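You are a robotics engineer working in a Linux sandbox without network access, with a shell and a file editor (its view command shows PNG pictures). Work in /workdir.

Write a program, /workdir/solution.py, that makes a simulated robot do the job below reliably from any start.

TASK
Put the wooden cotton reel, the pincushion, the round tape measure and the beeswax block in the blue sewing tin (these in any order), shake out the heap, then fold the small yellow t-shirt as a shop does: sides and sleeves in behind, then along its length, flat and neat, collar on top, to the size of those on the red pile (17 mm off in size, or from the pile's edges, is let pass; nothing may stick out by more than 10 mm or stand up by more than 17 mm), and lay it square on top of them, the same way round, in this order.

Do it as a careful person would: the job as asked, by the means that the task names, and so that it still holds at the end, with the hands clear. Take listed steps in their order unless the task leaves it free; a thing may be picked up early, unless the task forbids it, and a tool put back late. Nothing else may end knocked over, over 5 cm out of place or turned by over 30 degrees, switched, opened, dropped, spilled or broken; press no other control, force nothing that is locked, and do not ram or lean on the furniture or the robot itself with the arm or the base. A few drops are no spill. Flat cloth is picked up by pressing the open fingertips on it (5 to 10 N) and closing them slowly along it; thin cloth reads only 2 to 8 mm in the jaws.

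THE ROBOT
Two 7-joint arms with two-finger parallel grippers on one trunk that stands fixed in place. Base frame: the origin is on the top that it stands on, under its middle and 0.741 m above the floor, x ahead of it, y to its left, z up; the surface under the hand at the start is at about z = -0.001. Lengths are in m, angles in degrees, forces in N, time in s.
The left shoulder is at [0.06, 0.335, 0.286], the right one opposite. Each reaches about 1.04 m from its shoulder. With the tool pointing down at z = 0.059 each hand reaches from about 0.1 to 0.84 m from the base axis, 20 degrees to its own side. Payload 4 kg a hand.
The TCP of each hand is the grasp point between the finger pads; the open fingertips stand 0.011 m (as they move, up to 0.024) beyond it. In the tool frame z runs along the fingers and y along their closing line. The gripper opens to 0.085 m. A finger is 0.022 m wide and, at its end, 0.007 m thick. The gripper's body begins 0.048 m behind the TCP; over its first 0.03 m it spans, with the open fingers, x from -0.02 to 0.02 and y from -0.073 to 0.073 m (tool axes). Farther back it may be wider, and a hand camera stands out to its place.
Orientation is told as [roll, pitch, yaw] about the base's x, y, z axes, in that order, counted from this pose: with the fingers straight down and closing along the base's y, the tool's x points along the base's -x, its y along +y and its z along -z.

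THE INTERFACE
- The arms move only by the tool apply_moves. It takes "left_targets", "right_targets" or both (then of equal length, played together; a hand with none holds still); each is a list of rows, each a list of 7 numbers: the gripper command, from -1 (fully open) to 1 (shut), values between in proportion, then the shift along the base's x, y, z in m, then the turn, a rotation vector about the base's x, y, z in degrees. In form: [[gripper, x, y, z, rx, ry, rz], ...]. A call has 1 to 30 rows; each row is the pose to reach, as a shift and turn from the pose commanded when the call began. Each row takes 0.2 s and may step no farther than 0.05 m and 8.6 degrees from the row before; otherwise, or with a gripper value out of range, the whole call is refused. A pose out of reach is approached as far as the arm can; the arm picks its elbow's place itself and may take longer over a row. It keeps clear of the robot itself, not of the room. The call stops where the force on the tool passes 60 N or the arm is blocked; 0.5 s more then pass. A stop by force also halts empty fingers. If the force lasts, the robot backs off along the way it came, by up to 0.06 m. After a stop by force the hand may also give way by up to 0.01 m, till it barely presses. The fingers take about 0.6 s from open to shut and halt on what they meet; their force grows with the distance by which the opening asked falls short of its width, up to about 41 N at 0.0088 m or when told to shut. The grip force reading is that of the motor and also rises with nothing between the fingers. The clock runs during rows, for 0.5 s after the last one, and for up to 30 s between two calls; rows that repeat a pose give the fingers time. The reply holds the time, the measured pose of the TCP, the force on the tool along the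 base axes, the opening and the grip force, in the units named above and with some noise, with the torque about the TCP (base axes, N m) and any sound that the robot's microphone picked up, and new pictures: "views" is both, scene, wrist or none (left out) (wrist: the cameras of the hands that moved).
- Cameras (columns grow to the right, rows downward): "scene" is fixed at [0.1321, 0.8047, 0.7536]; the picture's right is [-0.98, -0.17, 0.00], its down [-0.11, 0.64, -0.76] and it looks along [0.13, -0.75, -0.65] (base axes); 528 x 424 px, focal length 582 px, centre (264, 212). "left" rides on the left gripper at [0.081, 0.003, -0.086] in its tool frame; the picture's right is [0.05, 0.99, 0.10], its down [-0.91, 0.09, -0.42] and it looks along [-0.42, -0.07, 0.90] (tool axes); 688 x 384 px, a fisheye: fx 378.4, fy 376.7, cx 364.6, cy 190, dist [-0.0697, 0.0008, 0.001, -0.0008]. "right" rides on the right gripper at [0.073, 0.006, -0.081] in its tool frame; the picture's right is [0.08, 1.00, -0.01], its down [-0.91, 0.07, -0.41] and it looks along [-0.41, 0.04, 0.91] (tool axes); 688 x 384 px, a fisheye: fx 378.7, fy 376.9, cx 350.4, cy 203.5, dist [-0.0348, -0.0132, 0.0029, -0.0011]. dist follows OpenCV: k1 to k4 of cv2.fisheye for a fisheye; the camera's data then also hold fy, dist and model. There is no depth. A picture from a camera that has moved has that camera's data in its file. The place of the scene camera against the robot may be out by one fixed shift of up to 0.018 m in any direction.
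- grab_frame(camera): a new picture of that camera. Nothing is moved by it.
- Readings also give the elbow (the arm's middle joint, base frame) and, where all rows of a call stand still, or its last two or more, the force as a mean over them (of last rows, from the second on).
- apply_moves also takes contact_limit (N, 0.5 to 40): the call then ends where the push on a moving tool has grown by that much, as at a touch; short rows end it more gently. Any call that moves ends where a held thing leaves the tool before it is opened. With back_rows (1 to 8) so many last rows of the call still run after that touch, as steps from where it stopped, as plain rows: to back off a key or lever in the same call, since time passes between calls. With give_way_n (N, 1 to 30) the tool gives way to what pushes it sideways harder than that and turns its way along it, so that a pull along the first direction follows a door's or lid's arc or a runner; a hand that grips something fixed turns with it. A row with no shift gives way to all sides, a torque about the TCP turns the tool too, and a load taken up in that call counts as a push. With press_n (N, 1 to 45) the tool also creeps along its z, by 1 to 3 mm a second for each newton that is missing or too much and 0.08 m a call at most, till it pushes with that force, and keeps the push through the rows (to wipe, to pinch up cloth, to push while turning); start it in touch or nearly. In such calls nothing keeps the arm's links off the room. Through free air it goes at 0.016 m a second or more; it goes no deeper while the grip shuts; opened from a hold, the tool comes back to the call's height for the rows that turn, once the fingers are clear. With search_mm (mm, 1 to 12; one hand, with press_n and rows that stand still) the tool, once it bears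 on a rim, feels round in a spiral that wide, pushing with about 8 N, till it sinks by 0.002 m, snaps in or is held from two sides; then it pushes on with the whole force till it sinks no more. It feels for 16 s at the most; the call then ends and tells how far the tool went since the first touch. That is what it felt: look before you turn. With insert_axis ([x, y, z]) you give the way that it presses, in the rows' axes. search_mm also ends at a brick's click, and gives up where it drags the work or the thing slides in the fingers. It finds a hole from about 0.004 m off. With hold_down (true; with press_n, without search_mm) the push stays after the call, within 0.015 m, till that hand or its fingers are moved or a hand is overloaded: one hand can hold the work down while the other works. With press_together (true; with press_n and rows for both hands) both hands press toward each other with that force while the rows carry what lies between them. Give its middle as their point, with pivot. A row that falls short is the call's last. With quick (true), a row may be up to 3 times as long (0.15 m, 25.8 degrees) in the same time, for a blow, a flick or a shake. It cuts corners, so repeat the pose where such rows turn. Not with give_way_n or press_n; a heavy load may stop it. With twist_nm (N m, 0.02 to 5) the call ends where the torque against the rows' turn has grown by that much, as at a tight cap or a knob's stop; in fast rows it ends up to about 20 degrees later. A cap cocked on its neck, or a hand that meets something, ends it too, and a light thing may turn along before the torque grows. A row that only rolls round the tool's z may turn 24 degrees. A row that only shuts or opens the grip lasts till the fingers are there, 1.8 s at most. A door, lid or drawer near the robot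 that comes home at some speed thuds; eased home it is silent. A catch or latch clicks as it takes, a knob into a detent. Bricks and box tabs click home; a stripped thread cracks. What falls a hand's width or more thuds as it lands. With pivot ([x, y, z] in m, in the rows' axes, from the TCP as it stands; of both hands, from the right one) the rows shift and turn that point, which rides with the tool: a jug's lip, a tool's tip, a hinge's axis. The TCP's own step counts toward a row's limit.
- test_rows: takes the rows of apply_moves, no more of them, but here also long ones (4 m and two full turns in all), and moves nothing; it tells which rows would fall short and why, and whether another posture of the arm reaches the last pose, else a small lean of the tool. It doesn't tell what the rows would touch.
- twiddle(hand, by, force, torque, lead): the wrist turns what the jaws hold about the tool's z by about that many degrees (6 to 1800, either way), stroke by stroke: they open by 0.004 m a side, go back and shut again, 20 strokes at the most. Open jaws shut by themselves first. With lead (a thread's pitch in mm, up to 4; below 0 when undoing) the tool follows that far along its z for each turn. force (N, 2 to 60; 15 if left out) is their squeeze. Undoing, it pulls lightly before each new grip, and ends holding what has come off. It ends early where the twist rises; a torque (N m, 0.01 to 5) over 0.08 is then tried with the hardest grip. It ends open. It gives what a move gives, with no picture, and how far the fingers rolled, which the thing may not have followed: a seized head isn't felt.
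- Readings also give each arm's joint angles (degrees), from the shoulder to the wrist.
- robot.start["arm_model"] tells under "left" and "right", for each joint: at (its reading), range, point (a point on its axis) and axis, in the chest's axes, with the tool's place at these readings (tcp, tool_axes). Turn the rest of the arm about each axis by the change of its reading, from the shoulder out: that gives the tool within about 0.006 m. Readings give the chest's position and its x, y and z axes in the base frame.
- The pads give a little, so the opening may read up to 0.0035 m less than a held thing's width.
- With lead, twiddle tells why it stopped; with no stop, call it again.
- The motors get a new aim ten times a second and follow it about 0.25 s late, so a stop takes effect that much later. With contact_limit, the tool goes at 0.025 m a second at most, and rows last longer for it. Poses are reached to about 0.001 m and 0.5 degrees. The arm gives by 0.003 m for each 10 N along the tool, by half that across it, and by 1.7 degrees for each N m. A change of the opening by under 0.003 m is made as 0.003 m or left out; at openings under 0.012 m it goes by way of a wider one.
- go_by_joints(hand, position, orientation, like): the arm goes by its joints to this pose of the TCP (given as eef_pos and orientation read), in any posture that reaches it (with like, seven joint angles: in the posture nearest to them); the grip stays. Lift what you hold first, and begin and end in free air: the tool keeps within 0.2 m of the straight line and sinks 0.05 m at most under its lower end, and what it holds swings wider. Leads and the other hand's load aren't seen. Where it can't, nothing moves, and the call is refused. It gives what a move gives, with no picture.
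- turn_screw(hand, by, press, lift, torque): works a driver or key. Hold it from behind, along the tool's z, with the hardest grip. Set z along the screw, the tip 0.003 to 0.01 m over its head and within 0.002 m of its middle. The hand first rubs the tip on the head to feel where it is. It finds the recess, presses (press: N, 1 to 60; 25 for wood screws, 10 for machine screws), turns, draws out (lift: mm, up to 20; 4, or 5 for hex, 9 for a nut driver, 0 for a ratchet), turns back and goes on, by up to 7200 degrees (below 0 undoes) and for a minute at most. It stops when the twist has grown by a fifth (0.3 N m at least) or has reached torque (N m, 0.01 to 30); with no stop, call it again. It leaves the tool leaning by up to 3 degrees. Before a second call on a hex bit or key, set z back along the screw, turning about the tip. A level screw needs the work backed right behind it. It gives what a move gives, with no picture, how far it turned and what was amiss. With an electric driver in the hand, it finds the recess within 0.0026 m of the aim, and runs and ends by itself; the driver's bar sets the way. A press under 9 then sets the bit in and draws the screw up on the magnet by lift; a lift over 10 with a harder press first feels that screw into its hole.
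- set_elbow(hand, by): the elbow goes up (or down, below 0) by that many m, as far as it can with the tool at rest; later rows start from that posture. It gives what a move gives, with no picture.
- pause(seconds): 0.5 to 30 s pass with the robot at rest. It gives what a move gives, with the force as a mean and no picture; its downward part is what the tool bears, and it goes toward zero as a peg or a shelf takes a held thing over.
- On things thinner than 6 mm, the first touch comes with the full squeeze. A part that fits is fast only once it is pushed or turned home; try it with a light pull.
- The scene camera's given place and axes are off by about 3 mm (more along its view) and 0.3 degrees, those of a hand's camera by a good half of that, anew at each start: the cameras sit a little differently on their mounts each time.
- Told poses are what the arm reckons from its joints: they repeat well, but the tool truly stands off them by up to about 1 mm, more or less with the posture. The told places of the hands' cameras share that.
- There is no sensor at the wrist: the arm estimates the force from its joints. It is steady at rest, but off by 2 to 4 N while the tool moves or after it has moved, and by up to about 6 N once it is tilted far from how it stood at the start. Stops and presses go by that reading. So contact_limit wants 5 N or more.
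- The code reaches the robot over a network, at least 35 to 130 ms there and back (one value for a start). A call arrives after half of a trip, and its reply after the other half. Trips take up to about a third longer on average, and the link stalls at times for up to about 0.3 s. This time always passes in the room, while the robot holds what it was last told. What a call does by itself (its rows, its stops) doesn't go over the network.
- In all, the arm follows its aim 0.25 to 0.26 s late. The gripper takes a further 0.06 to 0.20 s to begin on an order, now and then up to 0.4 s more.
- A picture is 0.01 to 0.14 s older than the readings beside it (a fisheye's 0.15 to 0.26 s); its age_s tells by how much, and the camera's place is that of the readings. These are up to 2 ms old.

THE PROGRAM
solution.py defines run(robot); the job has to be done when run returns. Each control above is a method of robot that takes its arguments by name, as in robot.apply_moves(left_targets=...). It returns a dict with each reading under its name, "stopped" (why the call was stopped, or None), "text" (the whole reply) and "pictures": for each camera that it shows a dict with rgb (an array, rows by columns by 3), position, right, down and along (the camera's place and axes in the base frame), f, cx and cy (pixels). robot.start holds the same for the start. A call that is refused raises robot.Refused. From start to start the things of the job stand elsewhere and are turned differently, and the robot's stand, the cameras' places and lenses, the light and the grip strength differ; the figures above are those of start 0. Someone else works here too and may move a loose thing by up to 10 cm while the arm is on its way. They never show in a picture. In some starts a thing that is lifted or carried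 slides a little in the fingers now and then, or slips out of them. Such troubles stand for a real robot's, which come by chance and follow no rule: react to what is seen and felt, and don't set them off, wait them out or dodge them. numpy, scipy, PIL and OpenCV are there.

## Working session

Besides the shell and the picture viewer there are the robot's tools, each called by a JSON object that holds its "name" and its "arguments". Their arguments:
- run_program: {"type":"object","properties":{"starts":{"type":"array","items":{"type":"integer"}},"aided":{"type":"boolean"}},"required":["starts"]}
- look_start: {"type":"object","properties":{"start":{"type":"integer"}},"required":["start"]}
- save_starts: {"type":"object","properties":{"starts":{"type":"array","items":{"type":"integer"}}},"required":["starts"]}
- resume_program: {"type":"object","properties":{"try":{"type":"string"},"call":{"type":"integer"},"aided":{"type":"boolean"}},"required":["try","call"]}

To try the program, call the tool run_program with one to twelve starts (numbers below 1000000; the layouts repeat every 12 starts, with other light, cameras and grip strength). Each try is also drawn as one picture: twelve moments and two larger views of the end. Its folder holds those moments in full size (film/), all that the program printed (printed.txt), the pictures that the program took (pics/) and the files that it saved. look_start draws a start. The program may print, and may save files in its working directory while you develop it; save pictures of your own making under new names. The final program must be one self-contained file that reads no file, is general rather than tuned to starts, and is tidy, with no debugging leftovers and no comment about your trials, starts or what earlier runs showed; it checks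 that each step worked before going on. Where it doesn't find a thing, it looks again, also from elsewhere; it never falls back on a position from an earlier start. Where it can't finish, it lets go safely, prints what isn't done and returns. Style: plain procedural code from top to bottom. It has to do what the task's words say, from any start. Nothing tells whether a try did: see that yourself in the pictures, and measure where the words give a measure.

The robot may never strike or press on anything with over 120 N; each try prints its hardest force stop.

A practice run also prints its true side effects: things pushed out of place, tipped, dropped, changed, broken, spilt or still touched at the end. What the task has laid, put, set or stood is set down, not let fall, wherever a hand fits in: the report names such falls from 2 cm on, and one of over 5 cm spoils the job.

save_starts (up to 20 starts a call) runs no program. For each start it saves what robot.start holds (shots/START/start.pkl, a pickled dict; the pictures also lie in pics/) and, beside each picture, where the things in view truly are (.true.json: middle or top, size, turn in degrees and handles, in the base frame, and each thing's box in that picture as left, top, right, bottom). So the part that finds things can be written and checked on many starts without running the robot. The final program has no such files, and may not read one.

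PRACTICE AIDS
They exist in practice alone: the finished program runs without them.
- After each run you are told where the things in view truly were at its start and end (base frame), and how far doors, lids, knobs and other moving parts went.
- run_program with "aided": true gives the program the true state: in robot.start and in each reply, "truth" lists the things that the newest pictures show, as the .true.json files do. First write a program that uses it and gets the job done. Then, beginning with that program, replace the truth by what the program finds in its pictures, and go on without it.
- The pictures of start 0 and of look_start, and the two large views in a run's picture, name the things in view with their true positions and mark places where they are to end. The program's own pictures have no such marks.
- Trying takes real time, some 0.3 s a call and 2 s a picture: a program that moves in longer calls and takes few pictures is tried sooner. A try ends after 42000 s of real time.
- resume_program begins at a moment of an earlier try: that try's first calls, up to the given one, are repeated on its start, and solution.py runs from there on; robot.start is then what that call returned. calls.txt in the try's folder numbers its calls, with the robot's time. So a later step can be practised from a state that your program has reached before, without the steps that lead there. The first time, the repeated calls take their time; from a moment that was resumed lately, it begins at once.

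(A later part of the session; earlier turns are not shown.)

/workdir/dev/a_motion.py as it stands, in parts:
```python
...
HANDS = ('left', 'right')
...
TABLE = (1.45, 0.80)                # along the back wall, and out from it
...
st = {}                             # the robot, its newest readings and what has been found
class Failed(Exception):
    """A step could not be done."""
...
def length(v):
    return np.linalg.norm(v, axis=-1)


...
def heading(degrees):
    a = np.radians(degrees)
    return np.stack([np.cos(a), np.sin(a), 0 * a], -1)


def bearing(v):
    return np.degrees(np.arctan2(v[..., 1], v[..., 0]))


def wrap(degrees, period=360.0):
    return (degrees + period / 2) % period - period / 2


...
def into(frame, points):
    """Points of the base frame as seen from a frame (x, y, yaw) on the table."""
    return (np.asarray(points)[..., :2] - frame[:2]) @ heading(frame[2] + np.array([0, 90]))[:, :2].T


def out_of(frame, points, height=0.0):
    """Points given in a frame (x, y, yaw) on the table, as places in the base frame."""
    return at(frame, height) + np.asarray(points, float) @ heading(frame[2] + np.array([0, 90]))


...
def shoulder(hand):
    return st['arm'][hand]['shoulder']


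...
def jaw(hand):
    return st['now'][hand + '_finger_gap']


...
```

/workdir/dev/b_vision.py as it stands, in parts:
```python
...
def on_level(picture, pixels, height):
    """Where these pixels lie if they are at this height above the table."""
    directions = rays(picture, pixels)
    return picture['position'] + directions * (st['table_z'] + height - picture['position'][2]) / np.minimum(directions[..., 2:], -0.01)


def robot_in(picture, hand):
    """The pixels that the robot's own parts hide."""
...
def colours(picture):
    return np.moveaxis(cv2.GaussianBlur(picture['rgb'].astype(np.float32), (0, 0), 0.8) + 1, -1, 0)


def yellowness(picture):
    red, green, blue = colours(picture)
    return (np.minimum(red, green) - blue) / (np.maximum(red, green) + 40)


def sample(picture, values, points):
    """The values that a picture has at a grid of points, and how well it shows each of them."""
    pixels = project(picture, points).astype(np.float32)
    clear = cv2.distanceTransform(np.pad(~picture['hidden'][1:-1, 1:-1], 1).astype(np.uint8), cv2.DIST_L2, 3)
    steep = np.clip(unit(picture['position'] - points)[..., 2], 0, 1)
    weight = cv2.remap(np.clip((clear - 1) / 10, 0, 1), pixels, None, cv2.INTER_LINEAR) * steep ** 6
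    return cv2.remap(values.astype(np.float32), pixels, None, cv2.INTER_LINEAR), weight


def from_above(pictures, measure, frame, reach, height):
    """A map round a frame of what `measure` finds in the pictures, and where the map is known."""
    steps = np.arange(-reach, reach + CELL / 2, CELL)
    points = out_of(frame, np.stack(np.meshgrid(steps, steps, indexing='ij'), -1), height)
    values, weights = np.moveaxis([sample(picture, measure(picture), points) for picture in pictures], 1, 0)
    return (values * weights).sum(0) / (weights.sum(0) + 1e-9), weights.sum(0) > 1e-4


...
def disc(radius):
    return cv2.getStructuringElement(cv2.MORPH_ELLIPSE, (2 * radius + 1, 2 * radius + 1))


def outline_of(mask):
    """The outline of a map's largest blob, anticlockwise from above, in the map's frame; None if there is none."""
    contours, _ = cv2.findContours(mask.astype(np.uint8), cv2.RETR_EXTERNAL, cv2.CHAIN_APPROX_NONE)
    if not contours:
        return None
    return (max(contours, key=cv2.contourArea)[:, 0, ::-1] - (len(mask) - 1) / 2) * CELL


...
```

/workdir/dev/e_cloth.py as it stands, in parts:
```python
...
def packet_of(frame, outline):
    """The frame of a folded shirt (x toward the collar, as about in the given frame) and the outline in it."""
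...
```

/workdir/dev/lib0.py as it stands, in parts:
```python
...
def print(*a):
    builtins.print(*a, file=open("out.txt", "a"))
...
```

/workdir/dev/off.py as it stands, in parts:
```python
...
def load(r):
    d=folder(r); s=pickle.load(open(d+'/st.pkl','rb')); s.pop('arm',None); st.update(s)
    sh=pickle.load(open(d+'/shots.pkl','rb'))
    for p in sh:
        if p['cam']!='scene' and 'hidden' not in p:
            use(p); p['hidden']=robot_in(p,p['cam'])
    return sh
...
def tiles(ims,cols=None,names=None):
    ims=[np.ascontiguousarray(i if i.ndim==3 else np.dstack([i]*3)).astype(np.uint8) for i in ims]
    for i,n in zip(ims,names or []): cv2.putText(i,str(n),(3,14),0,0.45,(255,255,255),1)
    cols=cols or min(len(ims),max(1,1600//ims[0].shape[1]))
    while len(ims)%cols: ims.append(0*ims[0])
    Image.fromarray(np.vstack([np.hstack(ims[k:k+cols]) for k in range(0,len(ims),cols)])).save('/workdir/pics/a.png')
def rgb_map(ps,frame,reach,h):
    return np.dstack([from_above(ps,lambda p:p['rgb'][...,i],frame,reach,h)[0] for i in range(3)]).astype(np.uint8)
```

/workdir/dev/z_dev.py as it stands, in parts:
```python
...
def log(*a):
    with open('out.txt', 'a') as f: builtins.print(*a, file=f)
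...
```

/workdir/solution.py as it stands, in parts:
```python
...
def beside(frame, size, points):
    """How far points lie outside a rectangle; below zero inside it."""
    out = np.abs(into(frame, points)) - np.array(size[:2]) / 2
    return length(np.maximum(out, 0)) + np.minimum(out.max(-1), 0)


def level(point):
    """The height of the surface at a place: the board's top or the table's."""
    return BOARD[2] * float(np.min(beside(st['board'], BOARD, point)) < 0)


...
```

View /workdir/pics/a.png

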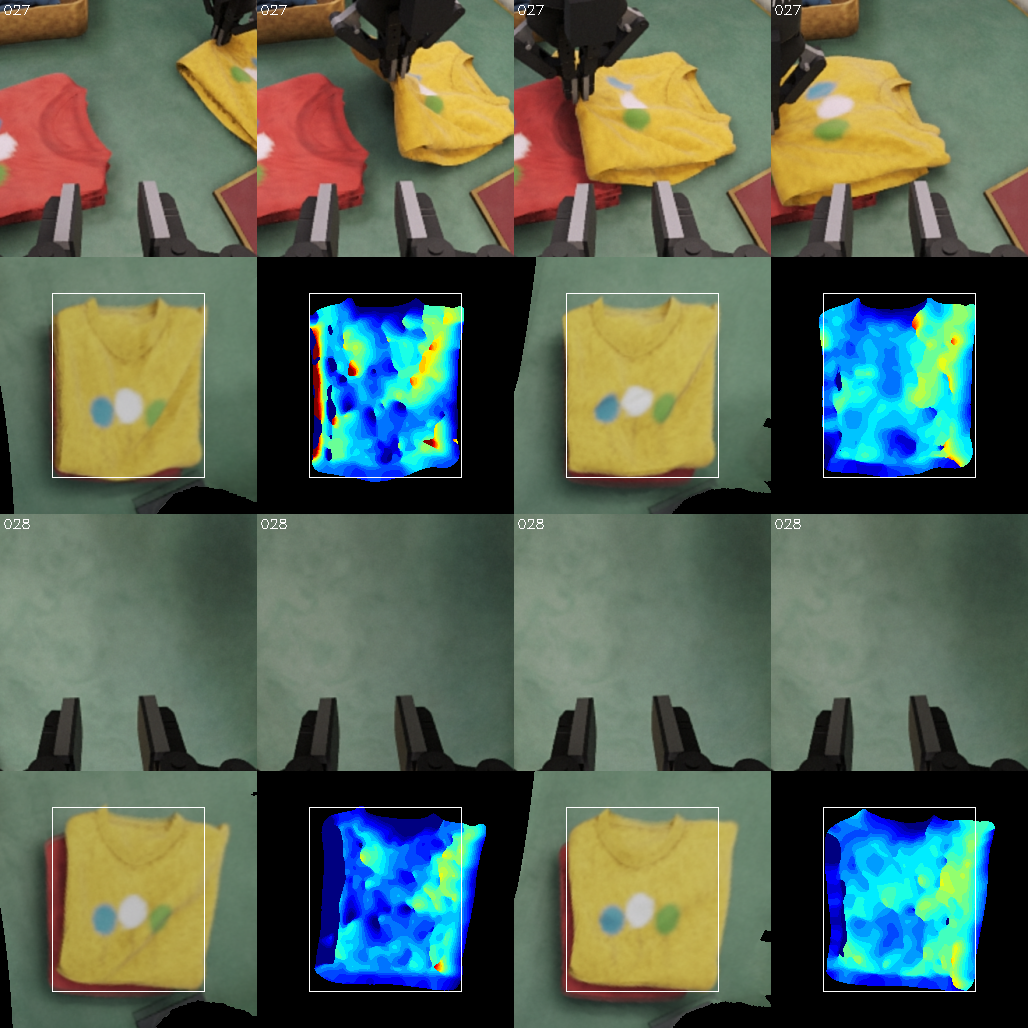

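```bash
cd /workdir && cp dev/e.py dev/old/e028.py && cat > /tmp/m.py <<'E'
exec(open('/workdir/dev/off.py').read())
ims=[];names=[]
CELL=0.003
for i in (0,1,2,3,4,5,6,7,9,10,11):
    sh=load(f'023.{i}'); print(i,[(p['tag'][:5],p['cam'][0],round(p['position'][2],2)) for p in sh])
    f=np.r_[out_of(st['table'],(0.725-0.17*(i==5)*0,0.4))[:2],st['table'][2]-90]
    im=rgb_map([p for p in sh if p['tag'] in('start','right part','left part')],f,0.8,0.02)[::-1,::-1][120:-120]
    ims.append(im); names.append(i)
tiles(ims,3,names)
E
python3 /tmp/m.py | sed 's/np.float64//g' | head -4
```

```text
0 [('start', 'l', (0.38)), ('start', 'r', (0.44)), ('right', 'r', (0.55)), ('left ', 'l', (0.62)), ('left ', 'l', (0.55)), ('pile', 'l', (0.44)), ('pile', 'l', (0.36)), ('heap', 'l', (0.48)), ('heap', 'r', (0.48)), ('board', 'l', (0.42)), ('board', 'r', (0.33))]
1 [('start', 'l', (0.42)), ('start', 'r', (0.45)), ('right', 'r', (0.54)), ('left ', 'l', (0.61)), ('left ', 'r', (0.54)), ('left ', 'l', (0.44)), ('pile', 'r', (0.43)), ('pile', 'l', (0.43)), ('heap', 'r', (0.47)), ('board', 'r', (0.41)), ('board', 'r', (0.41))]
2 [('start', 'l', (0.39)), ('start', 'r', (0.34)), ('right', 'r', (0.54)), ('left ', 'l', (0.61)), ('left ', 'r', (0.61)), ('left ', 'l', (0.54)), ('pile', 'r', (0.43)), ('pile', 'l', (0.54)), ('heap', 'r', (0.47)), ('heap', 'r', (0.47)), ('board', 'r', (0.41)), ('board', 'r', (0.32))]
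3 [('start', 'l', (0.46)), ('start', 'r', (0.43)), ('right', 'r', (0.54)), ('left ', 'l', (0.61)), ('left ', 'l', (0.61)), ('left ', 'l', (0.54)), ('pile', 'l', (0.43)), ('pile', 'l', (0.35)), ('heap', 'r', (0.47)), ('heap', 'r', (0.39)), ('board', 'r', (0.41)), ('board', 'r', (0.32))]
```

View /workdir/pics/a.png

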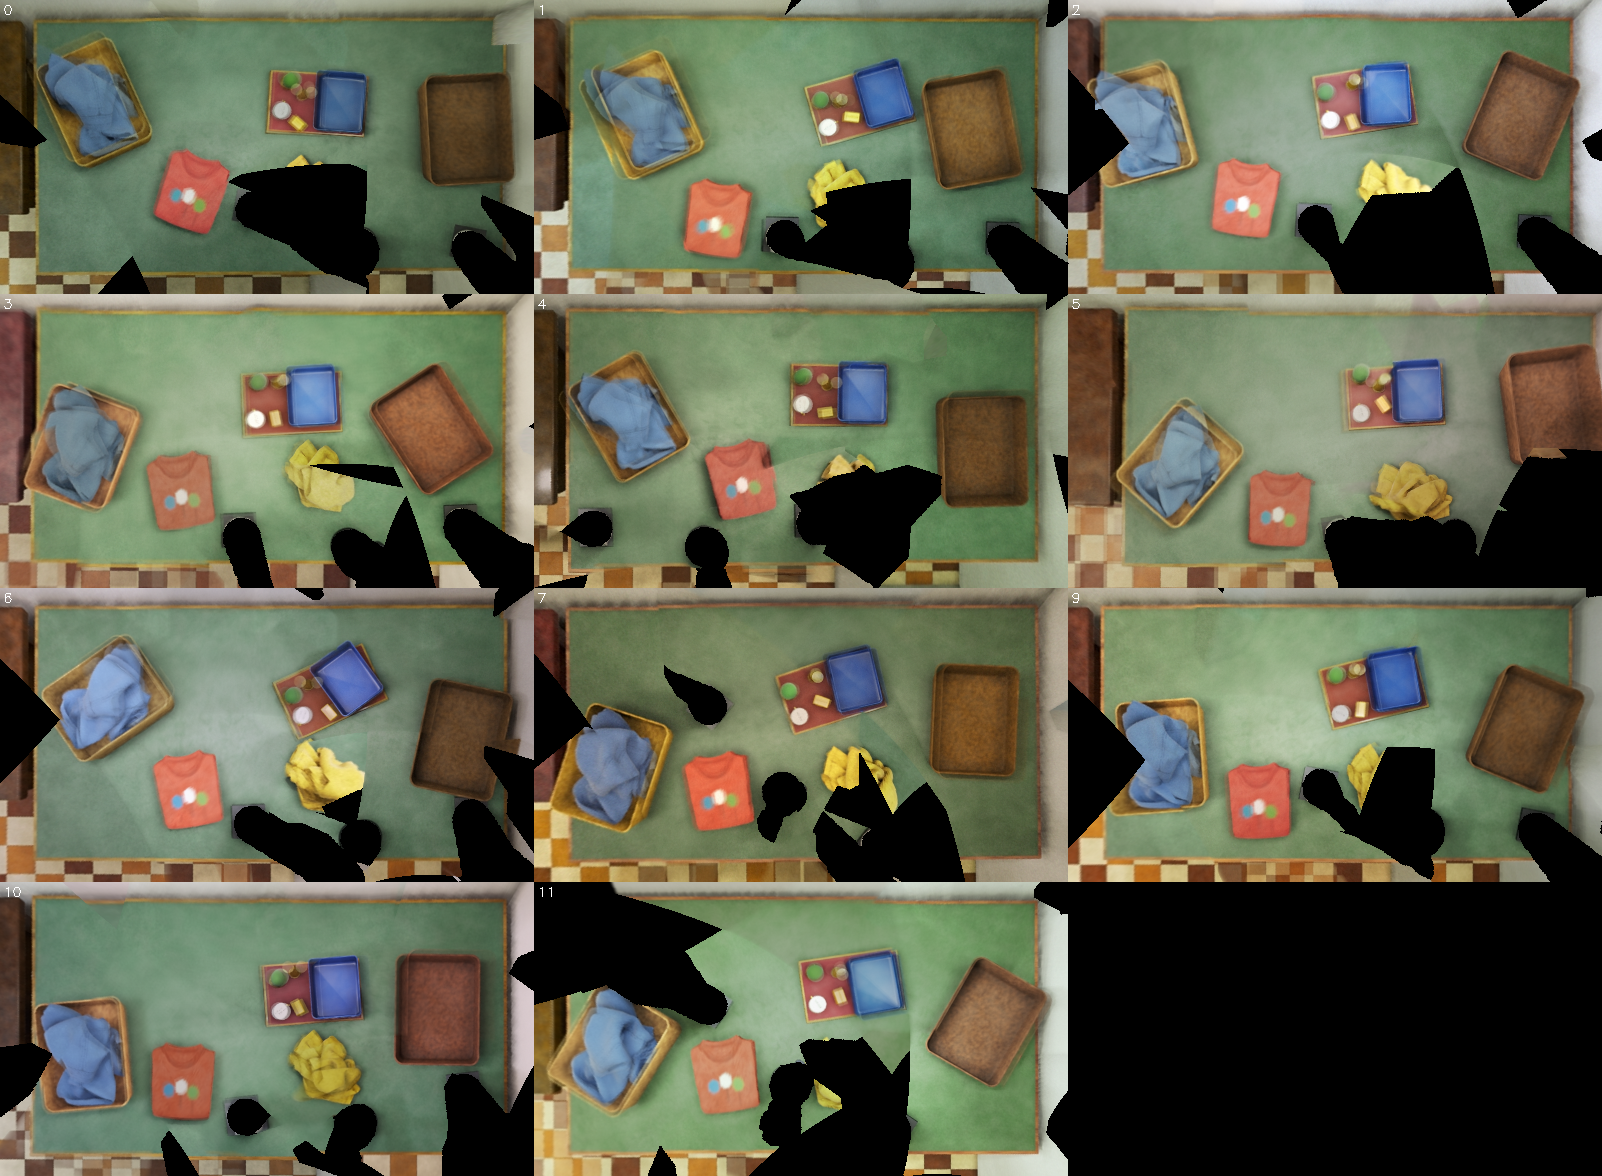

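```bash
cd /workdir && cat > /tmp/m.py <<'E'
exec(open('/workdir/dev/off.py').read())
ims=[];names=[]
CELL=0.001
def crop(p,i):
    b=[t for t in p['truth'] or [] if t['name']=='mending board']
    f=np.r_[b[0]['centre'][:2],b[0]['yaw']+90] if b else st['board']+[0,0,90]
    ims.append(rgb_map([dict(p,hidden=0*p['hidden']>0)],f,0.16,0.03)[::-1,::-1][50:-50]); names.append(f"{i} {p['cam'][0]} {p['position'][2]:.2f}")
for i in (0,1,2,3,4,5,6,7,9,10,11):
    for p in [p for p in load(f'023.{i}') if p['tag']=='board'][:1+(i in (0,2,6,10))]: crop(p,i)
for i in (8,20,32,44,56,68,80,92):
    sh=load(f'018.{i}'); crop(sh[4],i)
    if i in (20,92): crop(sh[1],i)
tiles(ims,5,names)
E
python3 /tmp/m.py; python3 -c "
import json
for t in json.load(open('/workdir/shots/0/pics/000_right.true.json'))['things']: print({k:v for k,v in t.items() if k in('name','size','foot_top_z','handles')})"
```

```text
{'name': 'wooden cotton reel', 'size': [0.032, 0.032, 0.042], 'foot_top_z': [0.01, 0.052]}
{'name': 'blue sewing tin inside', 'size': [0.13, 0.16]}
{'name': 'pincushion', 'size': [0.048, 0.048, 0.04], 'foot_top_z': [0.01, 0.05]}
{'name': 'round tape measure', 'size': [0.05, 0.05, 0.018], 'foot_top_z': [0.01, 0.028]}
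{'name': 'beeswax block', 'size': [0.045, 0.028, 0.02], 'foot_top_z': [0.01, 0.03]}
{'name': 'small yellow t-shirt'}
{'name': 'blue sewing tin', 'size': [0.14, 0.17, 0.035], 'foot_top_z': [0.01, 0.045]}
{'name': 'mending board', 'size': [0.29, 0.19, 0.011], 'foot_top_z': [-0.001, 0.01]}
{'name': 'folded red t-shirt', 'size': [0.189, 0.229, 0.021], 'foot_top_z': [0.02, 0.041]}
{'name': 'dark willow basket', 'size': [0.3, 0.23, 0.075], 'foot_top_z': [-0.001, 0.074]}
{'name': 'folded red t-shirt', 'size': [0.189, 0.229, 0.021], 'foot_top_z': [-0.003, 0.022]}
```

View /workdir/pics/a.png

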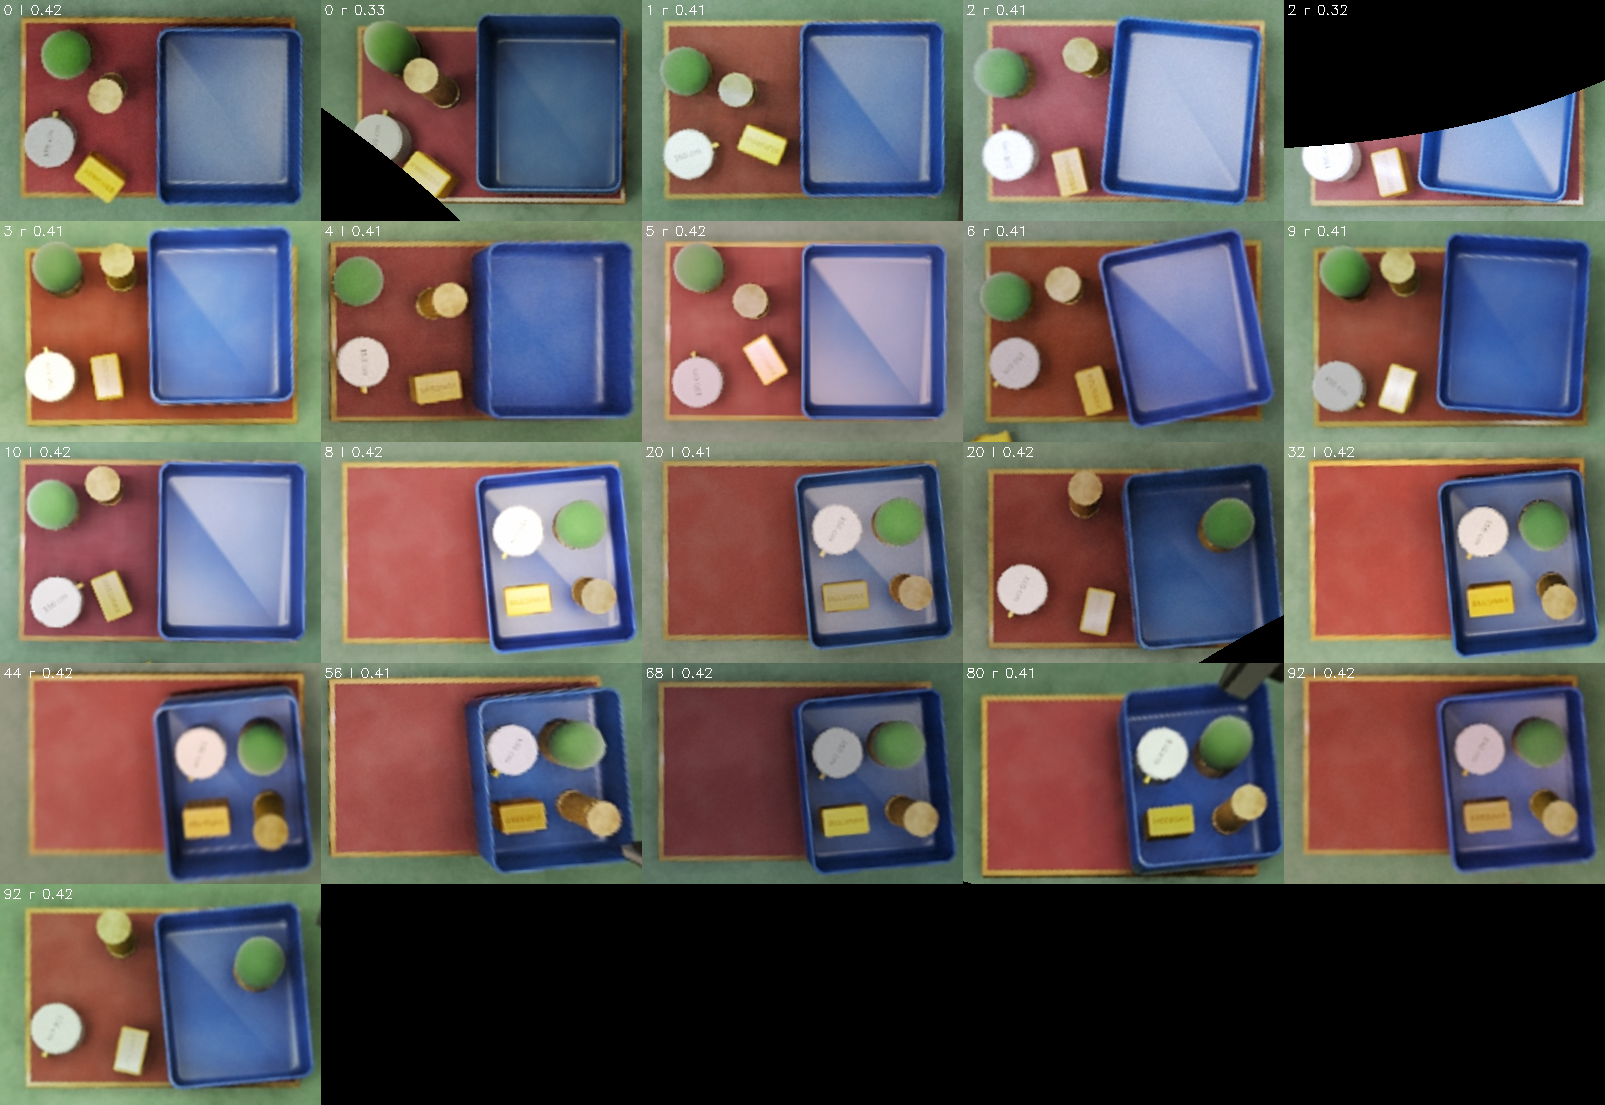

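```bash
cd /workdir && cat > dev/c_room.py <<'E'


# ---------------------------------------------------------------- finding things

BOARD = (0.29, 0.19, 0.011)         # sizes: length, width, height
TIN, TIN_FLOOR = (0.17, 0.14, 0.035), 0.004
PILE = (0.229, 0.189, 0.042)
BASKET = (0.3, 0.23, 0.075)
SIZES = {'pincushion': (0.048, 0.048, 0.04), 'tape measure': (0.05, 0.05, 0.018),
         'reel': (0.032, 0.032, 0.042), 'beeswax': (0.045, 0.028, 0.02)}

# How each thing looks from above: length, width, corner radius and height of its outline, and its colour.
LOOKS = {'table': (1.44, 0.79, 0, 0, greenness), 'board': (0.285, 0.185, 0, 0.011, not_table),
         'tin': (0.167, 0.137, 0.012, 0.035, blueness), 'pile': (0.227, 0.187, 0.01, 0.038, redness),
         'basket': (0.296, 0.226, 0.025, 0.075, not_table), 'pincushion': (0.048, 0.048, 0.024, 0.024, greenness),
         'tape measure': (0.05, 0.05, 0.025, 0.018, whiteness), 'reel': (0.032, 0.032, 0.016, 0.042, creaminess),
         'beeswax': (0.045, 0.028, 0.002, 0.02, creaminess)}


def beside(frame, size, points):
    """How far points lie outside a rectangle; below zero inside it."""
    out = np.abs(into(frame, points)) - np.array(size[:2]) / 2
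    return length(np.maximum(out, 0)) + np.minimum(out.max(-1), 0)


def level(point):
    """The height of the surface at a place: the board's top or the table's."""
    return BOARD[2] * float(np.min(beside(st['board'], BOARD, point)) < 0)


def free_room(points, but=()):
    """How far places on the table lie from its edges, the robot's feet and the boxes other than the pile."""
    along, out = np.moveaxis(into(st['table'], points), -1, 0)
    gaps = [along, out, TABLE[0] - along, TABLE[1] - out, length(points[..., :2]) - 0.05]
    gaps += [length(points[..., :2] - shoulder(hand)[:2]) - 0.055 for hand in HANDS]
    return np.min(gaps + [beside(*box, points) for name, box in st['boxes'].items() if name not in ('pile', *but)], 0)


def edge_directions(image, faint):
    """Cosine and sine of twice the direction of the edges in a map, fading where they are faint."""
    x, y = np.gradient(image, axis=(0, 1))
    return np.dstack([(x * x - y * y).sum(2), 2 * (x * y).sum(2)]) / ((x * x + y * y).sum(2, keepdims=True) + faint ** 2)


def template(name, yaw, cell):
    long, wide, corner, _, _ = LOOKS[name]
    out = (beside(np.array([0, 0, yaw]), (long - 2 * corner, wide - 2 * corner), grid(np.hypot(long, wide) / 2 + 2 * cell, cell)) - corner) / cell
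    rim, inside, round_it = np.exp(-2 * out ** 2), out < 0, (out > 0) & (out < 0.1 * wide / cell)
    return np.dstack([edge_directions(out[..., None], 0.1) * rim[..., None] / rim.sum(),
                      0.6 * inside / inside.sum() - 0.4 * round_it / round_it.sum()]).astype(np.float32)


def find(pictures, name, near, reach, base=0.0, but=()):
    """The best match for a thing within reach of a place and outside some boxes: its frame and how good it is."""
    long, wide, corner, height, colour = LOOKS[name]
    frame, cell = np.r_[near[:2], 0], max(long / 24, 0.002)
    yaws = np.arange(0, 180, 5.0) if 2 * corner < long else np.zeros(1)
    while True:
        half = np.hypot(long, wide) / 2 + 2 * cell
        points, total, weights = out_of(frame, grid(half + reach, cell), base + height), 0, 1e-4
        for picture in pictures:
            layers = np.dstack([np.log(picture['rgb'] + 40.0), np.clip(colour(picture), 0, 1)])
            values, weight = sample(picture, cv2.GaussianBlur(layers, (0, 0), np.clip(350 * cell, 1, 5)), points)
            weight = cv2.erode(weight, disc(1))[..., None]
            total, weights = total + weight * np.dstack([edge_directions(values[..., :3], 0.03 + 6 * min(cell, 0.01)), values[..., 3]]), weights + weight
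        for box in but:
            total[beside(*box, points) < 0] = 0
        scores = np.array([cv2.matchTemplate((total / weights).astype(np.float32), template(name, yaw, cell), cv2.TM_CCORR) for yaw in yaws])
        k, *spot = np.unravel_index(scores.argmax(), scores.shape)
        frame = np.r_[out_of(frame, (np.array(spot) - (len(scores[k]) - 1) / 2) * cell)[:2], frame[2] + yaws[k]]
        if cell < max(0.0011, long / 160):
            return frame, scores.max()
        reach, cell = 1.5 * cell, cell / 2.6
        yaws = np.degrees(2 * cell / long) * np.arange(-4, 5) if len(yaws) > 1 else yaws
E
python3 - <<'E'
s=open('/workdir/dev/b_vision.py').read()
s=s.replace('''def sample(picture''','''def redness(picture):
    red, green, _ = colours(picture)
    return 4 * (red - green) / (red + green)


def greenness(picture):
    red, green, blue = colours(picture)
    return 2.5 * (green - (red + blue) / 2 - np.maximum(np.maximum(red, blue) - green, 0)) / green


def blueness(picture):
    red, green, blue = colours(picture)
    return 3 * (blue - np.maximum(red, green)) / blue


def whiteness(picture):
    return colours(picture).min(0) / 100 - 0.8


def creaminess(picture):
    red, green, blue = colours(picture)
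    return np.minimum(red, green) / 100 - 0.7 - np.maximum(blue - green, 0) / 50


def not_table(picture):
    return 3 * np.maximum.reduce([redness(picture), blueness(picture), 3 * yellowness(picture) - 0.4]) - 0.3


def grid(reach, cell=CELL):
    steps = cell * np.arange(-round(reach / cell), round(reach / cell) + 1)
    return np.stack(np.meshgrid(steps, steps, indexing='ij'), -1)


def sample(picture''')
s=s.replace('''    steps = np.arange(-reach, reach + CELL / 2, CELL)
    points = out_of(frame, np.stack(np.meshgrid(steps, steps, indexing='ij'), -1), height)
''','''    points = out_of(frame, grid(reach), height)
''')
open('/workdir/dev/b_vision.py','w').write(s)
E
cat > /tmp/t1.py <<'E'
exec(open('/workdir/dev/off.py').read())
import time
L=pickle.load(open('dev/layouts.pkl','rb')); out=[]
for d in sorted(glob.glob('shots/*'),key=lambda d:int(d[6:])):
    n=int(d[6:]); s=pickle.load(open(d+'/start.pkl','rb')); st['now']=s; st['gap']={h:jaw(h) for h in HANDS}; st['table_z']=-0.005
    ps=[dict(s['pictures'][h],hidden=robot_in(s['pictures'][h],h)) for h in HANDS]; t=time.time()
    f,sc=find(ps,'table',np.zeros(2),0.7); f[2]=wrap(f[2]-90,180)+90
    c=out_of(f,(-0.725,-0.4)); a,B=L[n%12][:2]
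    out.append(f"{n}: {sc:.2f} {(into(np.r_[B,a+90],c)*1000).round().astype(int)} {f[2]-90-a:.1f}")
print(' | '.join(out), time.time()-t)
E
python3 /tmp/t1.py
```

```text
0: 0.39 [-40 -36] 0.2 | 1: 0.44 [-16 -17] -0.1 | 2: 0.28 [271 -10] -0.5 | 3: 0.51 [-13 -23] 0.2 | 4: 0.39 [ -9 -33] 0.3 | 5: 0.31 [-265  -22] -0.8 | 6: 0.25 [-28 -32] 0.3 | 7: 0.34 [-21 -25] -0.4 | 8: 0.36 [ -7 -23] 0.1 | 9: 0.30 [-17 -28] 0.1 | 10: 0.40 [ -8 -26] -0.3 | 11: 0.39 [-19 -24] -0.1 | 12: 0.33 [257 -22] -0.3 | 16: 0.43 [ -9 -28] 0.3 | 19: 0.33 [ -7 -29] 0.6 | 20: 0.31 [-28 -22] -0.5 | 24: 0.43 [-43 -22] 0.2 | 28: 0.38 [ -7 -22] -0.1 | 31: 0.40 [-13 -38] 0.4 | 32: 0.35 [-16 -27] -0.1 | 44: 0.36 [-20 -30] 0.1 | 56: 0.37 [-21 -14] -0.6 | 68: 0.44 [-12 -21] -0.3 | 80: 0.40 [-25 -19] -0.1 | 92: 0.48 [-13 -27] 0.2 | 104: 0.42 [-16 -27] -0.1 | 116: 0.43 [-16 -21] -0.5 | 128: 0.44 [-16 -23] 0.1 | 140: 0.37 [-25 -27] -0.1 0.3001880645751953
```

```bash
cd /workdir && python3 - <<'E'
s=open('/workdir/dev/c_room.py').read()
s=s.replace("""LOOKS = {'table': (1.44, 0.79, 0, 0, greenness), 'board'""","""LOOKS = {'board'""")
s+='''

def find_table(pictures):
    """The table's frame, in the corner of the two walls, from the edges of its green top."""
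    rims = [np.zeros((0, 2))]
    for picture in pictures:
        red, green, blue = colours(picture)
        top = cv2.morphologyEx(((green > 1.13 * red) & (green > 1.08 * blue) & (green > 40)).astype(np.uint8), cv2.MORPH_OPEN, disc(2))
        contours, _ = cv2.findContours(top, cv2.RETR_EXTERNAL, cv2.CHAIN_APPROX_NONE)
        rims += [on_level(picture, contour[:, 0], 0)[:, :2] for contour in contours if cv2.contourArea(contour) > 3000]
    rim = np.vstack(rims)
    if len(rim) < 300:
        raise Failed('the table is not to be seen')
    angles = np.arange(-60, 60, 0.25)
    ahead = rim @ heading(angles)[:, :2].T
    at_wall = np.abs(ahead - np.percentile(ahead, 98, axis=0)) < 0.006
    best = at_wall.sum(0).argmax()
    left = heading(angles[best] + 90)
    right_wall = min(np.percentile(rim @ left[:2], 0.5) - 0.008, shoulder('right') @ left - 0.1)
    corner = (np.median(ahead[at_wall[:, best], best]) + 0.008) * heading(angles[best]) + right_wall * left
    st['table'] = np.r_[corner[:2], angles[best] + 90]
'''
open('/workdir/dev/c_room.py','w').write(s)
s=open('/tmp/t1.py').read()
s=s.replace("f,sc=find(ps,'table',np.zeros(2),0.7); f[2]=wrap(f[2]-90,180)+90","find_table(ps); f=st['table']; sc=0").replace("c=out_of(f,(-0.725,-0.4))","c=f").replace("{sc:.2f} ","")
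open('/tmp/t1.py','w').write(s)
E
python3 /tmp/t1.py
cat > /tmp/t2.py <<'E'
exec(open('/workdir/dev/off.py').read())
import time
TN={'tin':'blue sewing tin','board':'mending board','pile':'folded red t-shirt','pincushion':'pincushion','tape measure':'round tape measure','reel':'wooden cotton reel','beeswax':'beeswax block'}
def err(name,f,sc,truth):
    ts=[t for t in truth if t['name']==TN.get(name) or name=='basket' and 'basket' in t['name']]
    if name=='pile': ts=[t for t in ts if t['centre'][2]>0.015]
    if not ts: return f'{name[:4]} {sc:.2f} ?'
    t=min(ts,key=lambda t:length(t['centre'][:2]-f[:2])); y=t['yaw']+90*(name in('tin','pile'))
    return f"{name[:4]} {sc:.2f} {length(t['centre'][:2]-f[:2])*1000:.0f}"+(f"/{wrap(f[2]-y,180):.0f}" if LOOKS[name][0]>LOOKS[name][1] else '')
if __name__=='__main__':
  for i in (0,1,2,3,4,5,6,7,9,10,11):
    sh=load(f'023.{i}'); truth=[t for p in sh for t in p['truth'] or []]+[t for c in('scene','left','right') for t in json.load(open(f'shots/{i}/pics/000_{c}.true.json'))['things']]
    ps=[p for p in sh if p['tag'] in('start','right part','left part')]; t0=time.time(); old=st['table']; find_table(ps); mid=out_of(st['table'],(0.725,0.4)); o=[str((into(old,st['table'])*1000).round())]
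    tin,sc=find(ps,'tin',mid,0.7,0.011); o.append(err('tin',tin,sc,truth))
    board,sc=find(ps,'board',tin,0.1); o.append(err('board',board,sc,truth))
    pile,sc=find(ps,'pile',mid,0.7,but=[(board,BOARD)]); o.append(err('pile',pile,sc,truth))
    but=[(board,BOARD),(pile,PILE)]
    for k in range(3):
        b,sc=find(ps,'basket',mid,0.7,but=but); but.append((b,BASKET)); o.append(err('basket',b,sc,truth))
    pile,sc=find([p for p in sh if p['tag']=='pile'],'pile',pile,0.03); o.append('|'+err('pile',pile,sc,truth))
    ps=[p for p in sh if p['tag']=='board'][:1]
    if ps:
      for name in ['board','tin',*SIZES]:
        f,sc=find(ps,name,board,0.25,0.011*(name!='board')); o.append(err(name,f,sc,truth))
    print(i,', '.join(o),round(time.time()-t0))
E
python3 /tmp/t2.py
```

```text
0: [-8 -3] 0.0 | 1: [3 3] 0.0 | 2: [3 2] -0.0 | 3: [2 2] 0.0 | 4: [1 1] 0.0 | 5: [-222   -5] 0.0 | 6: [4 3] 0.0 | 7: [1 0] 0.0 | 8: [-6 -2] -0.2 | 9: [4 3] 0.0 | 10: [-1 -1] 0.0 | 11: [1 0] 0.0 | 12: [10  9] -0.2 | 16: [1 3] 0.0 | 19: [ 9 -6] 0.5 | 20: [-1  5] -0.2 | 24: [-8  4] 0.0 | 28: [-1 -3] 0.2 | 31: [-9 -9] 0.5 | 32: [-3  5] -0.5 | 44: [-1  5] -0.5 | 56: [-2  8] -0.2 | 68: [-1  8] -0.5 | 80: [-4  6] 0.0 | 92: [-4 -1] -0.2 | 104: [-9  2] -0.2 | 116: [-7  2] -0.2 | 128: [ 2 -3] 0.0 | 140: [-3 -1] 0.0 0.032811880111694336
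0 [-4.  0.], tin 1.24 3/-1, boar 1.21 8/1, pile 0.88 8/-1, bask 1.28 3/-0, bask 1.23 2/-0, bask 0.68 681/66, |pile 0.93 9/2, boar 1.23 6/-1, tin 1.26 4/-0, pinc 1.36 3, tape 1.44 3, reel 1.44 4, bees 1.31 3/0 5
1 [-1.  4.], tin 1.27 4/0, boar 1.13 2/1, pile 0.92 5/-3, bask 1.38 4/-0, bask 1.19 4/0, bask 0.47 531/65, |pile 0.91 6/2, boar 1.28 2/0, tin 1.36 2/0, pinc 1.09 2, tape 1.42 1, reel 1.44 2, bees 1.41 2/0 5
2 [1. 1.], tin 1.21 3/1, boar 1.15 5/0, pile 0.87 3/3, bask 1.36 4/0, bask 0.89 1079/38, bask 0.48 910/-67, |pile 0.89 4/2, boar 1.20 4/-1, tin 1.23 1/1, pinc 0.80 0, tape 1.29 1, reel 1.35 3, bees 1.33 1/0 5
3 [-1. -0.], tin 1.19 2/-0, boar 1.11 2/0, pile 0.73 8/4, bask 1.34 6/1, bask 0.96 4/-0, bask 0.58 457/-70, |pile 0.82 8/-2, boar 1.20 2/-0, tin 1.45 2/0, pinc 0.98 4, tape 1.41 4, reel 1.22 2, bees 1.41 3/-1 5
4 [ 0. -2.], tin 1.37 2/1, boar 1.18 5/1, pile 0.86 9/-0, bask 1.31 1037/-29, bask 1.28 1/-0, bask 0.56 488/61, |pile 0.88 3/-2, boar 1.25 6/1, tin 1.37 5/1, pinc 1.27 3, tape 1.46 5, reel 1.42 3, bees 1.40 4/-0 5
5 [-59.  10.], tin 1.18 3/0, boar 1.10 5/-0, pile 0.84 14/0, bask 1.02 2/-0, bask 1.05 1090/-49, bask 0.76 1329/-9, |pile 0.88 9/2, boar 1.26 5/-0, tin 1.24 2/-0, pinc 1.04 1, tape 1.45 1, reel 1.40 0, bees 1.43 1/0 5
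6 [1. 1.], tin 1.36 2/1, boar 1.16 5/0, pile 0.86 5/-3, bask 1.30 4/-0, bask 1.24 7/0, bask 0.68 624/-35, |pile 0.89 11/-1, boar 1.17 4/0, tin 1.40 2/0, pinc 1.15 1, tape 1.45 1, reel 1.43 1, bees 1.39 1/1 6Traceback (most recent call last):
  File "/tmp/t2.py", line 20, in <module>
    pile,sc=find([p for p in sh if p['tag']=='pile'],'pile',pile,0.03); o.append('|'+err('pile',pile,sc,truth))
            ~~~~^^^^^^^^^^^^^^^^^^^^^^^^^^^^^^^^^^^^^^^^^^^^^^^^^^^^^^
  File "/workdir/dev/c_room.py", line 68, in find
    scores = np.array([cv2.matchTemplate((total / weights).astype(np.float32), template(name, yaw, cell), cv2.TM_CCORR) for yaw in yaws])
                                         ^^^^^^^^^^^^^^^^^^^^^^^^
AttributeError: 'float' object has no attribute 'astype'
```

```bash
cd /workdir && cat > /tmp/m.py <<'E'
__name__='x'; exec(open('/tmp/t2.py').read())
ims=[];names=[]
for i in (0,1,2,3,4,5,6,7,9,10,11):
    sh=load(f'023.{i}'); ps=[p for p in sh if p['tag']=='pile'] or [p for p in sh if p['tag']=='left part']
    ts=[t for p in sh for t in p['truth'] or [] if 'red t' in t['name'] and t['centre'][2]>0.015]
    f=np.r_[ts[0]['centre'][:2],ts[0]['yaw']+90] if ts else np.r_[out_of(st['table'],(0.965,0.58))[:2],st['table'][2]-83]
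    p=min(ps,key=lambda p:length(p['position'][:2]-f[:2]))
    CELL=0.00125; im=np.ascontiguousarray(rgb_map([p],f,0.16,0.04)); CELL=0.002
    cv2.rectangle(im,(128-76,128-92),(128+76,128+92),(255,255,255),1)
    ims.append(im[::-1,::-1]); names.append(f"{i} {into(f,p['position']).round(2)}")
tiles(ims,6,names)
E
python3 /tmp/m.py
```

```text
(no output)
```

View /workdir/pics/a.png

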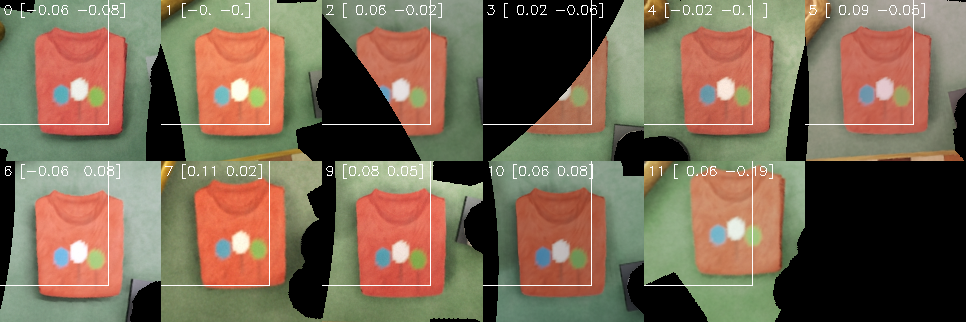

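```bash
cd /workdir && sed -i 's/points = out_of(frame, grid(reach), height)/points = out_of(frame, grid(reach, CELL), height)/; s/def grid(reach, cell=CELL)/def grid(reach, cell)/' dev/b_vision.py && cat > /tmp/m.py <<'E'
__name__='x'; exec(open('/tmp/t2.py').read())
R=[]
for i in (0,1,2,3,4,5,6,9,10):
    sh=load(f'023.{i}'); ps=[p for p in sh if p['tag']=='pile']
    ts=[t for p in sh for t in p['truth'] or [] if 'red t' in t['name'] and t['centre'][2]>0.015]
    f=np.r_[ts[0]['centre'][:2],ts[0]['yaw']+90]; r=[]
    for L in ((0.212,0.182),(0.206,0.178)):
        LOOKS['pile']=(*L,0.012,0.038,redness)
        g,sc=find(ps,'pile',f+0.01,0.03); r+=[*into(f,g)*1000,wrap(g[2]-f[2],180),sc*100]
    red,known=from_above(ps,redness,f,0.14,0.042); G=grid(0.14,CELL); inner=beside(np.zeros(3),(0.15,0.14),G)<0
    m=inner&(red<0.45*np.median(red[inner])); P=G[m]; w,v=np.linalg.eigh(np.cov(P.T)); r+=[*P.mean(0)*1000,wrap(bearing(v[:,0]),180),m.sum()]
    red,known=from_above(ps,redness,f,0.14,0.034)
    g,o=packet_of(f,outline_of(red>0.45*np.median(red[inner]))); r+=[*into(f,g)*1000,wrap(g[2]-f[2],180),*np.ptp(o,axis=0)*1000]
    R.append(r)
np.set_printoptions(precision=1); print(np.array(R)); print(np.mean(R,0)); print(np.std(R,0))
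E
python3 /tmp/m.py
```

```text
[[ -4.2  -2.7   2.  106.7  -5.3   0.2   0.4 112.9 -26.    2.5  -3.4 896.    0.5  -0.1  -0.7 221.1 182.3]
 [ -5.6  -1.1   3.7 102.7  -6.1   3.   -0.4 111.2 -27.1   2.5  -2.5 885.   -2.    0.8   0.4 218.5 188.2]
 [ -4.3   0.4   1.7 104.3  -6.    2.    0.3 109.6 -26.8   1.9  -3.  894.   -1.9   1.   -0.1 220.2 190. ]
 [ -2.3   5.1  -0.4  93.1  -5.7   5.3   0.  100.6 -26.9   5.8  -2.  886.   -1.    3.9  -0.2 216.2 184.2]
 [ -1.6  -4.4   3.4  98.4  -4.5  -2.7   2.7 101.4 -23.7  -1.3  -3.  850.    4.6  -2.7   0.8 226.5 190.1]
 [ -0.5  -3.3   2.2  98.7  -2.7  -0.4   1.5 105.9 -24.5   1.3  -2.3 799.    0.   -1.    0.2 218.3 188.1]
 [-14.    6.   -1.2 102.8  -8.9   3.5  -1.7 111.  -28.8   2.6  -3.8 847.   -4.    1.   -0.  218.  178. ]
 [ -7.   -1.8   2.7 105.8  -7.9   0.9   0.6 113.7 -27.4   2.4  -2.4 841.   -3.1  -0.1   0.9 221.2 183.7]
 [ -5.7   4.5   0.  108.1  -7.3   2.2   2.1 115.3 -27.6   4.5  -3.  877.   -2.1   2.5   1.1 219.8 180.3]]
[ -5.    0.3   1.6 102.3  -6.1   1.6   0.6 109.1 -26.5   2.5  -2.8 863.9  -1.    0.6   0.3 220.  185. ]
[ 3.8  3.7  1.6  4.5  1.7  2.2  1.3  5.   1.5  1.9  0.5 30.3  2.4  1.8  0.6  2.7  4.1]
```

```bash
cd /workdir && sed -i "s/'pile': (0.227, 0.187, 0.01, 0.038, redness)/'pile': (0.206, 0.178, 0.012, 0.038, redness)/" dev/c_room.py && cat > /tmp/m.py <<'E'
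exec(open('/workdir/dev/off.py').read())
ims=[];names=[]
for i in (0,1,2,3,4,5,6,7,9,10,11):
    sh=load(f'023.{i}'); ps=[p for p in sh if p['tag']=='heap']
    t=[t for p in sh for t in p['truth'] or [] if 'yellow' in t['name']]
    if not t or not ps: continue
    t=t[0]; f=np.r_[t['centre'][:2],st['table'][2]-90]
    CELL=0.0015; im=np.ascontiguousarray(rgb_map(ps,f,0.195,0.01))
    for k,c in enumerate(t['own_corners']+[t['neck']]):
        x,y=(into(f,c)/CELL+130).astype(int); cv2.circle(im,(int(y),int(x)),3,[(255,0,0),(255,0,255),(0,0,255),(0,255,255),(255,255,255)][k],-1)
    ims.append(im[::-1,::-1]); names.append(i)
tiles(ims,6,names)
E
python3 /tmp/m.py
```

```text
(no output)
```

View /workdir/pics/a.png

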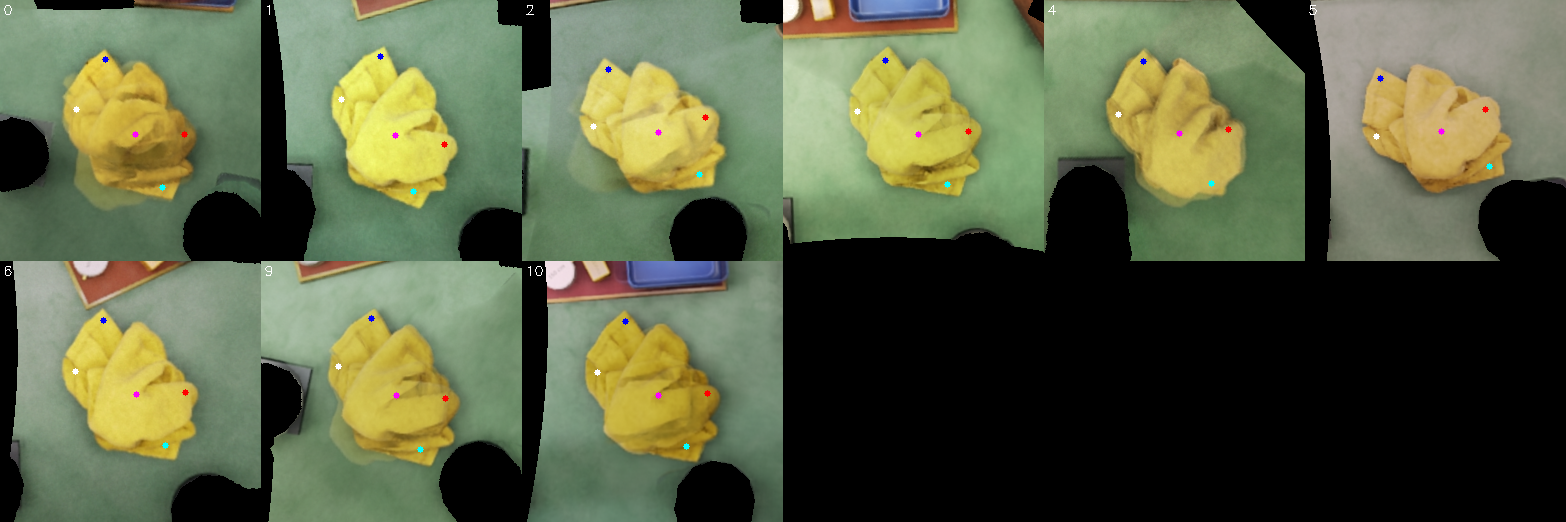

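```bash
cd /workdir && cat dev/st.py; python3 dev/st.py 0.3 0.85 c6 018.8:6,7,8,9,10,11 018.44:6,7,8,9,10,11 018.68:6,7,8,9,10,11 018.80:6,7,8,9,10,11
```

```text
"""st.py reach scale run[:stages] ... : top-down maps of groups of overview pictures"""
exec(open('/workdir/dev/off.py').read())
reach,scale=float(sys.argv[1]),float(sys.argv[2]); ims=[];names=[];cols=None
for a in sys.argv[3:]:
    if a.startswith('c'): cols=int(a[1:]); continue
    r,_,ix=a.partition(':'); sh=load(r); groups=[]; last=-9
    for p in sh:
        if p['cam']!='scene' and p['position'][2]>0.25:
            g=p.get('group')
            if (p['call']-last>3) if g is None else (not groups or groups[-1][0].get('group')!=g): groups.append([])
            groups[-1].append(p); last=p['call']
    for i in ([int(x) for x in ix.split(',')] if ix else range(len(groups))):
        if i>=len(groups): ims.append(0*ims[0]); names.append(''); continue
        ps=groups[i]; fr=st['place'].copy()
        o=outline_of(cv2.morphologyEx((from_above(ps,yellowness,fr,0.6,0.008)[0]>0.22).astype(np.uint8),cv2.MORPH_OPEN,disc(3))) if 'mid' not in ps[0] else into(fr,[ps[0]['mid']])
        if o is not None: fr[:2]=out_of(fr,(o.min(0)+o.max(0))/2)[:2]
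        CELL=0.002/scale; im=np.ascontiguousarray(rgb_map(ps,fr,reach,ps[0].get('level',0.008))[::-1,::-1]); n=len(im)
        for k in np.arange(0,2*reach,0.05): cv2.line(im,(int(k/CELL),n-6),(int(k/CELL),n),(255,255,255),1)
        for t in [x for p in ps for x in p['truth'] or [] if 'yellow' in x['name']][:1]:
            for c in into(fr,t['own_corners']+[t['neck']]): cv2.circle(im,(int((reach-c[1])/CELL),int((reach-c[0])/CELL)),2,(255,0,0),-1)
            cv2.putText(im,f"top {t['top_z']-st['table_z']:.3f} {t['lies_open']}",(3,30),0,0.45,(255,255,255),1)
        CELL=0.002; ims.append(im); names.append(f'{r}:{i} c{ps[-1]["call"]}')
tiles(ims,cols,names)
```

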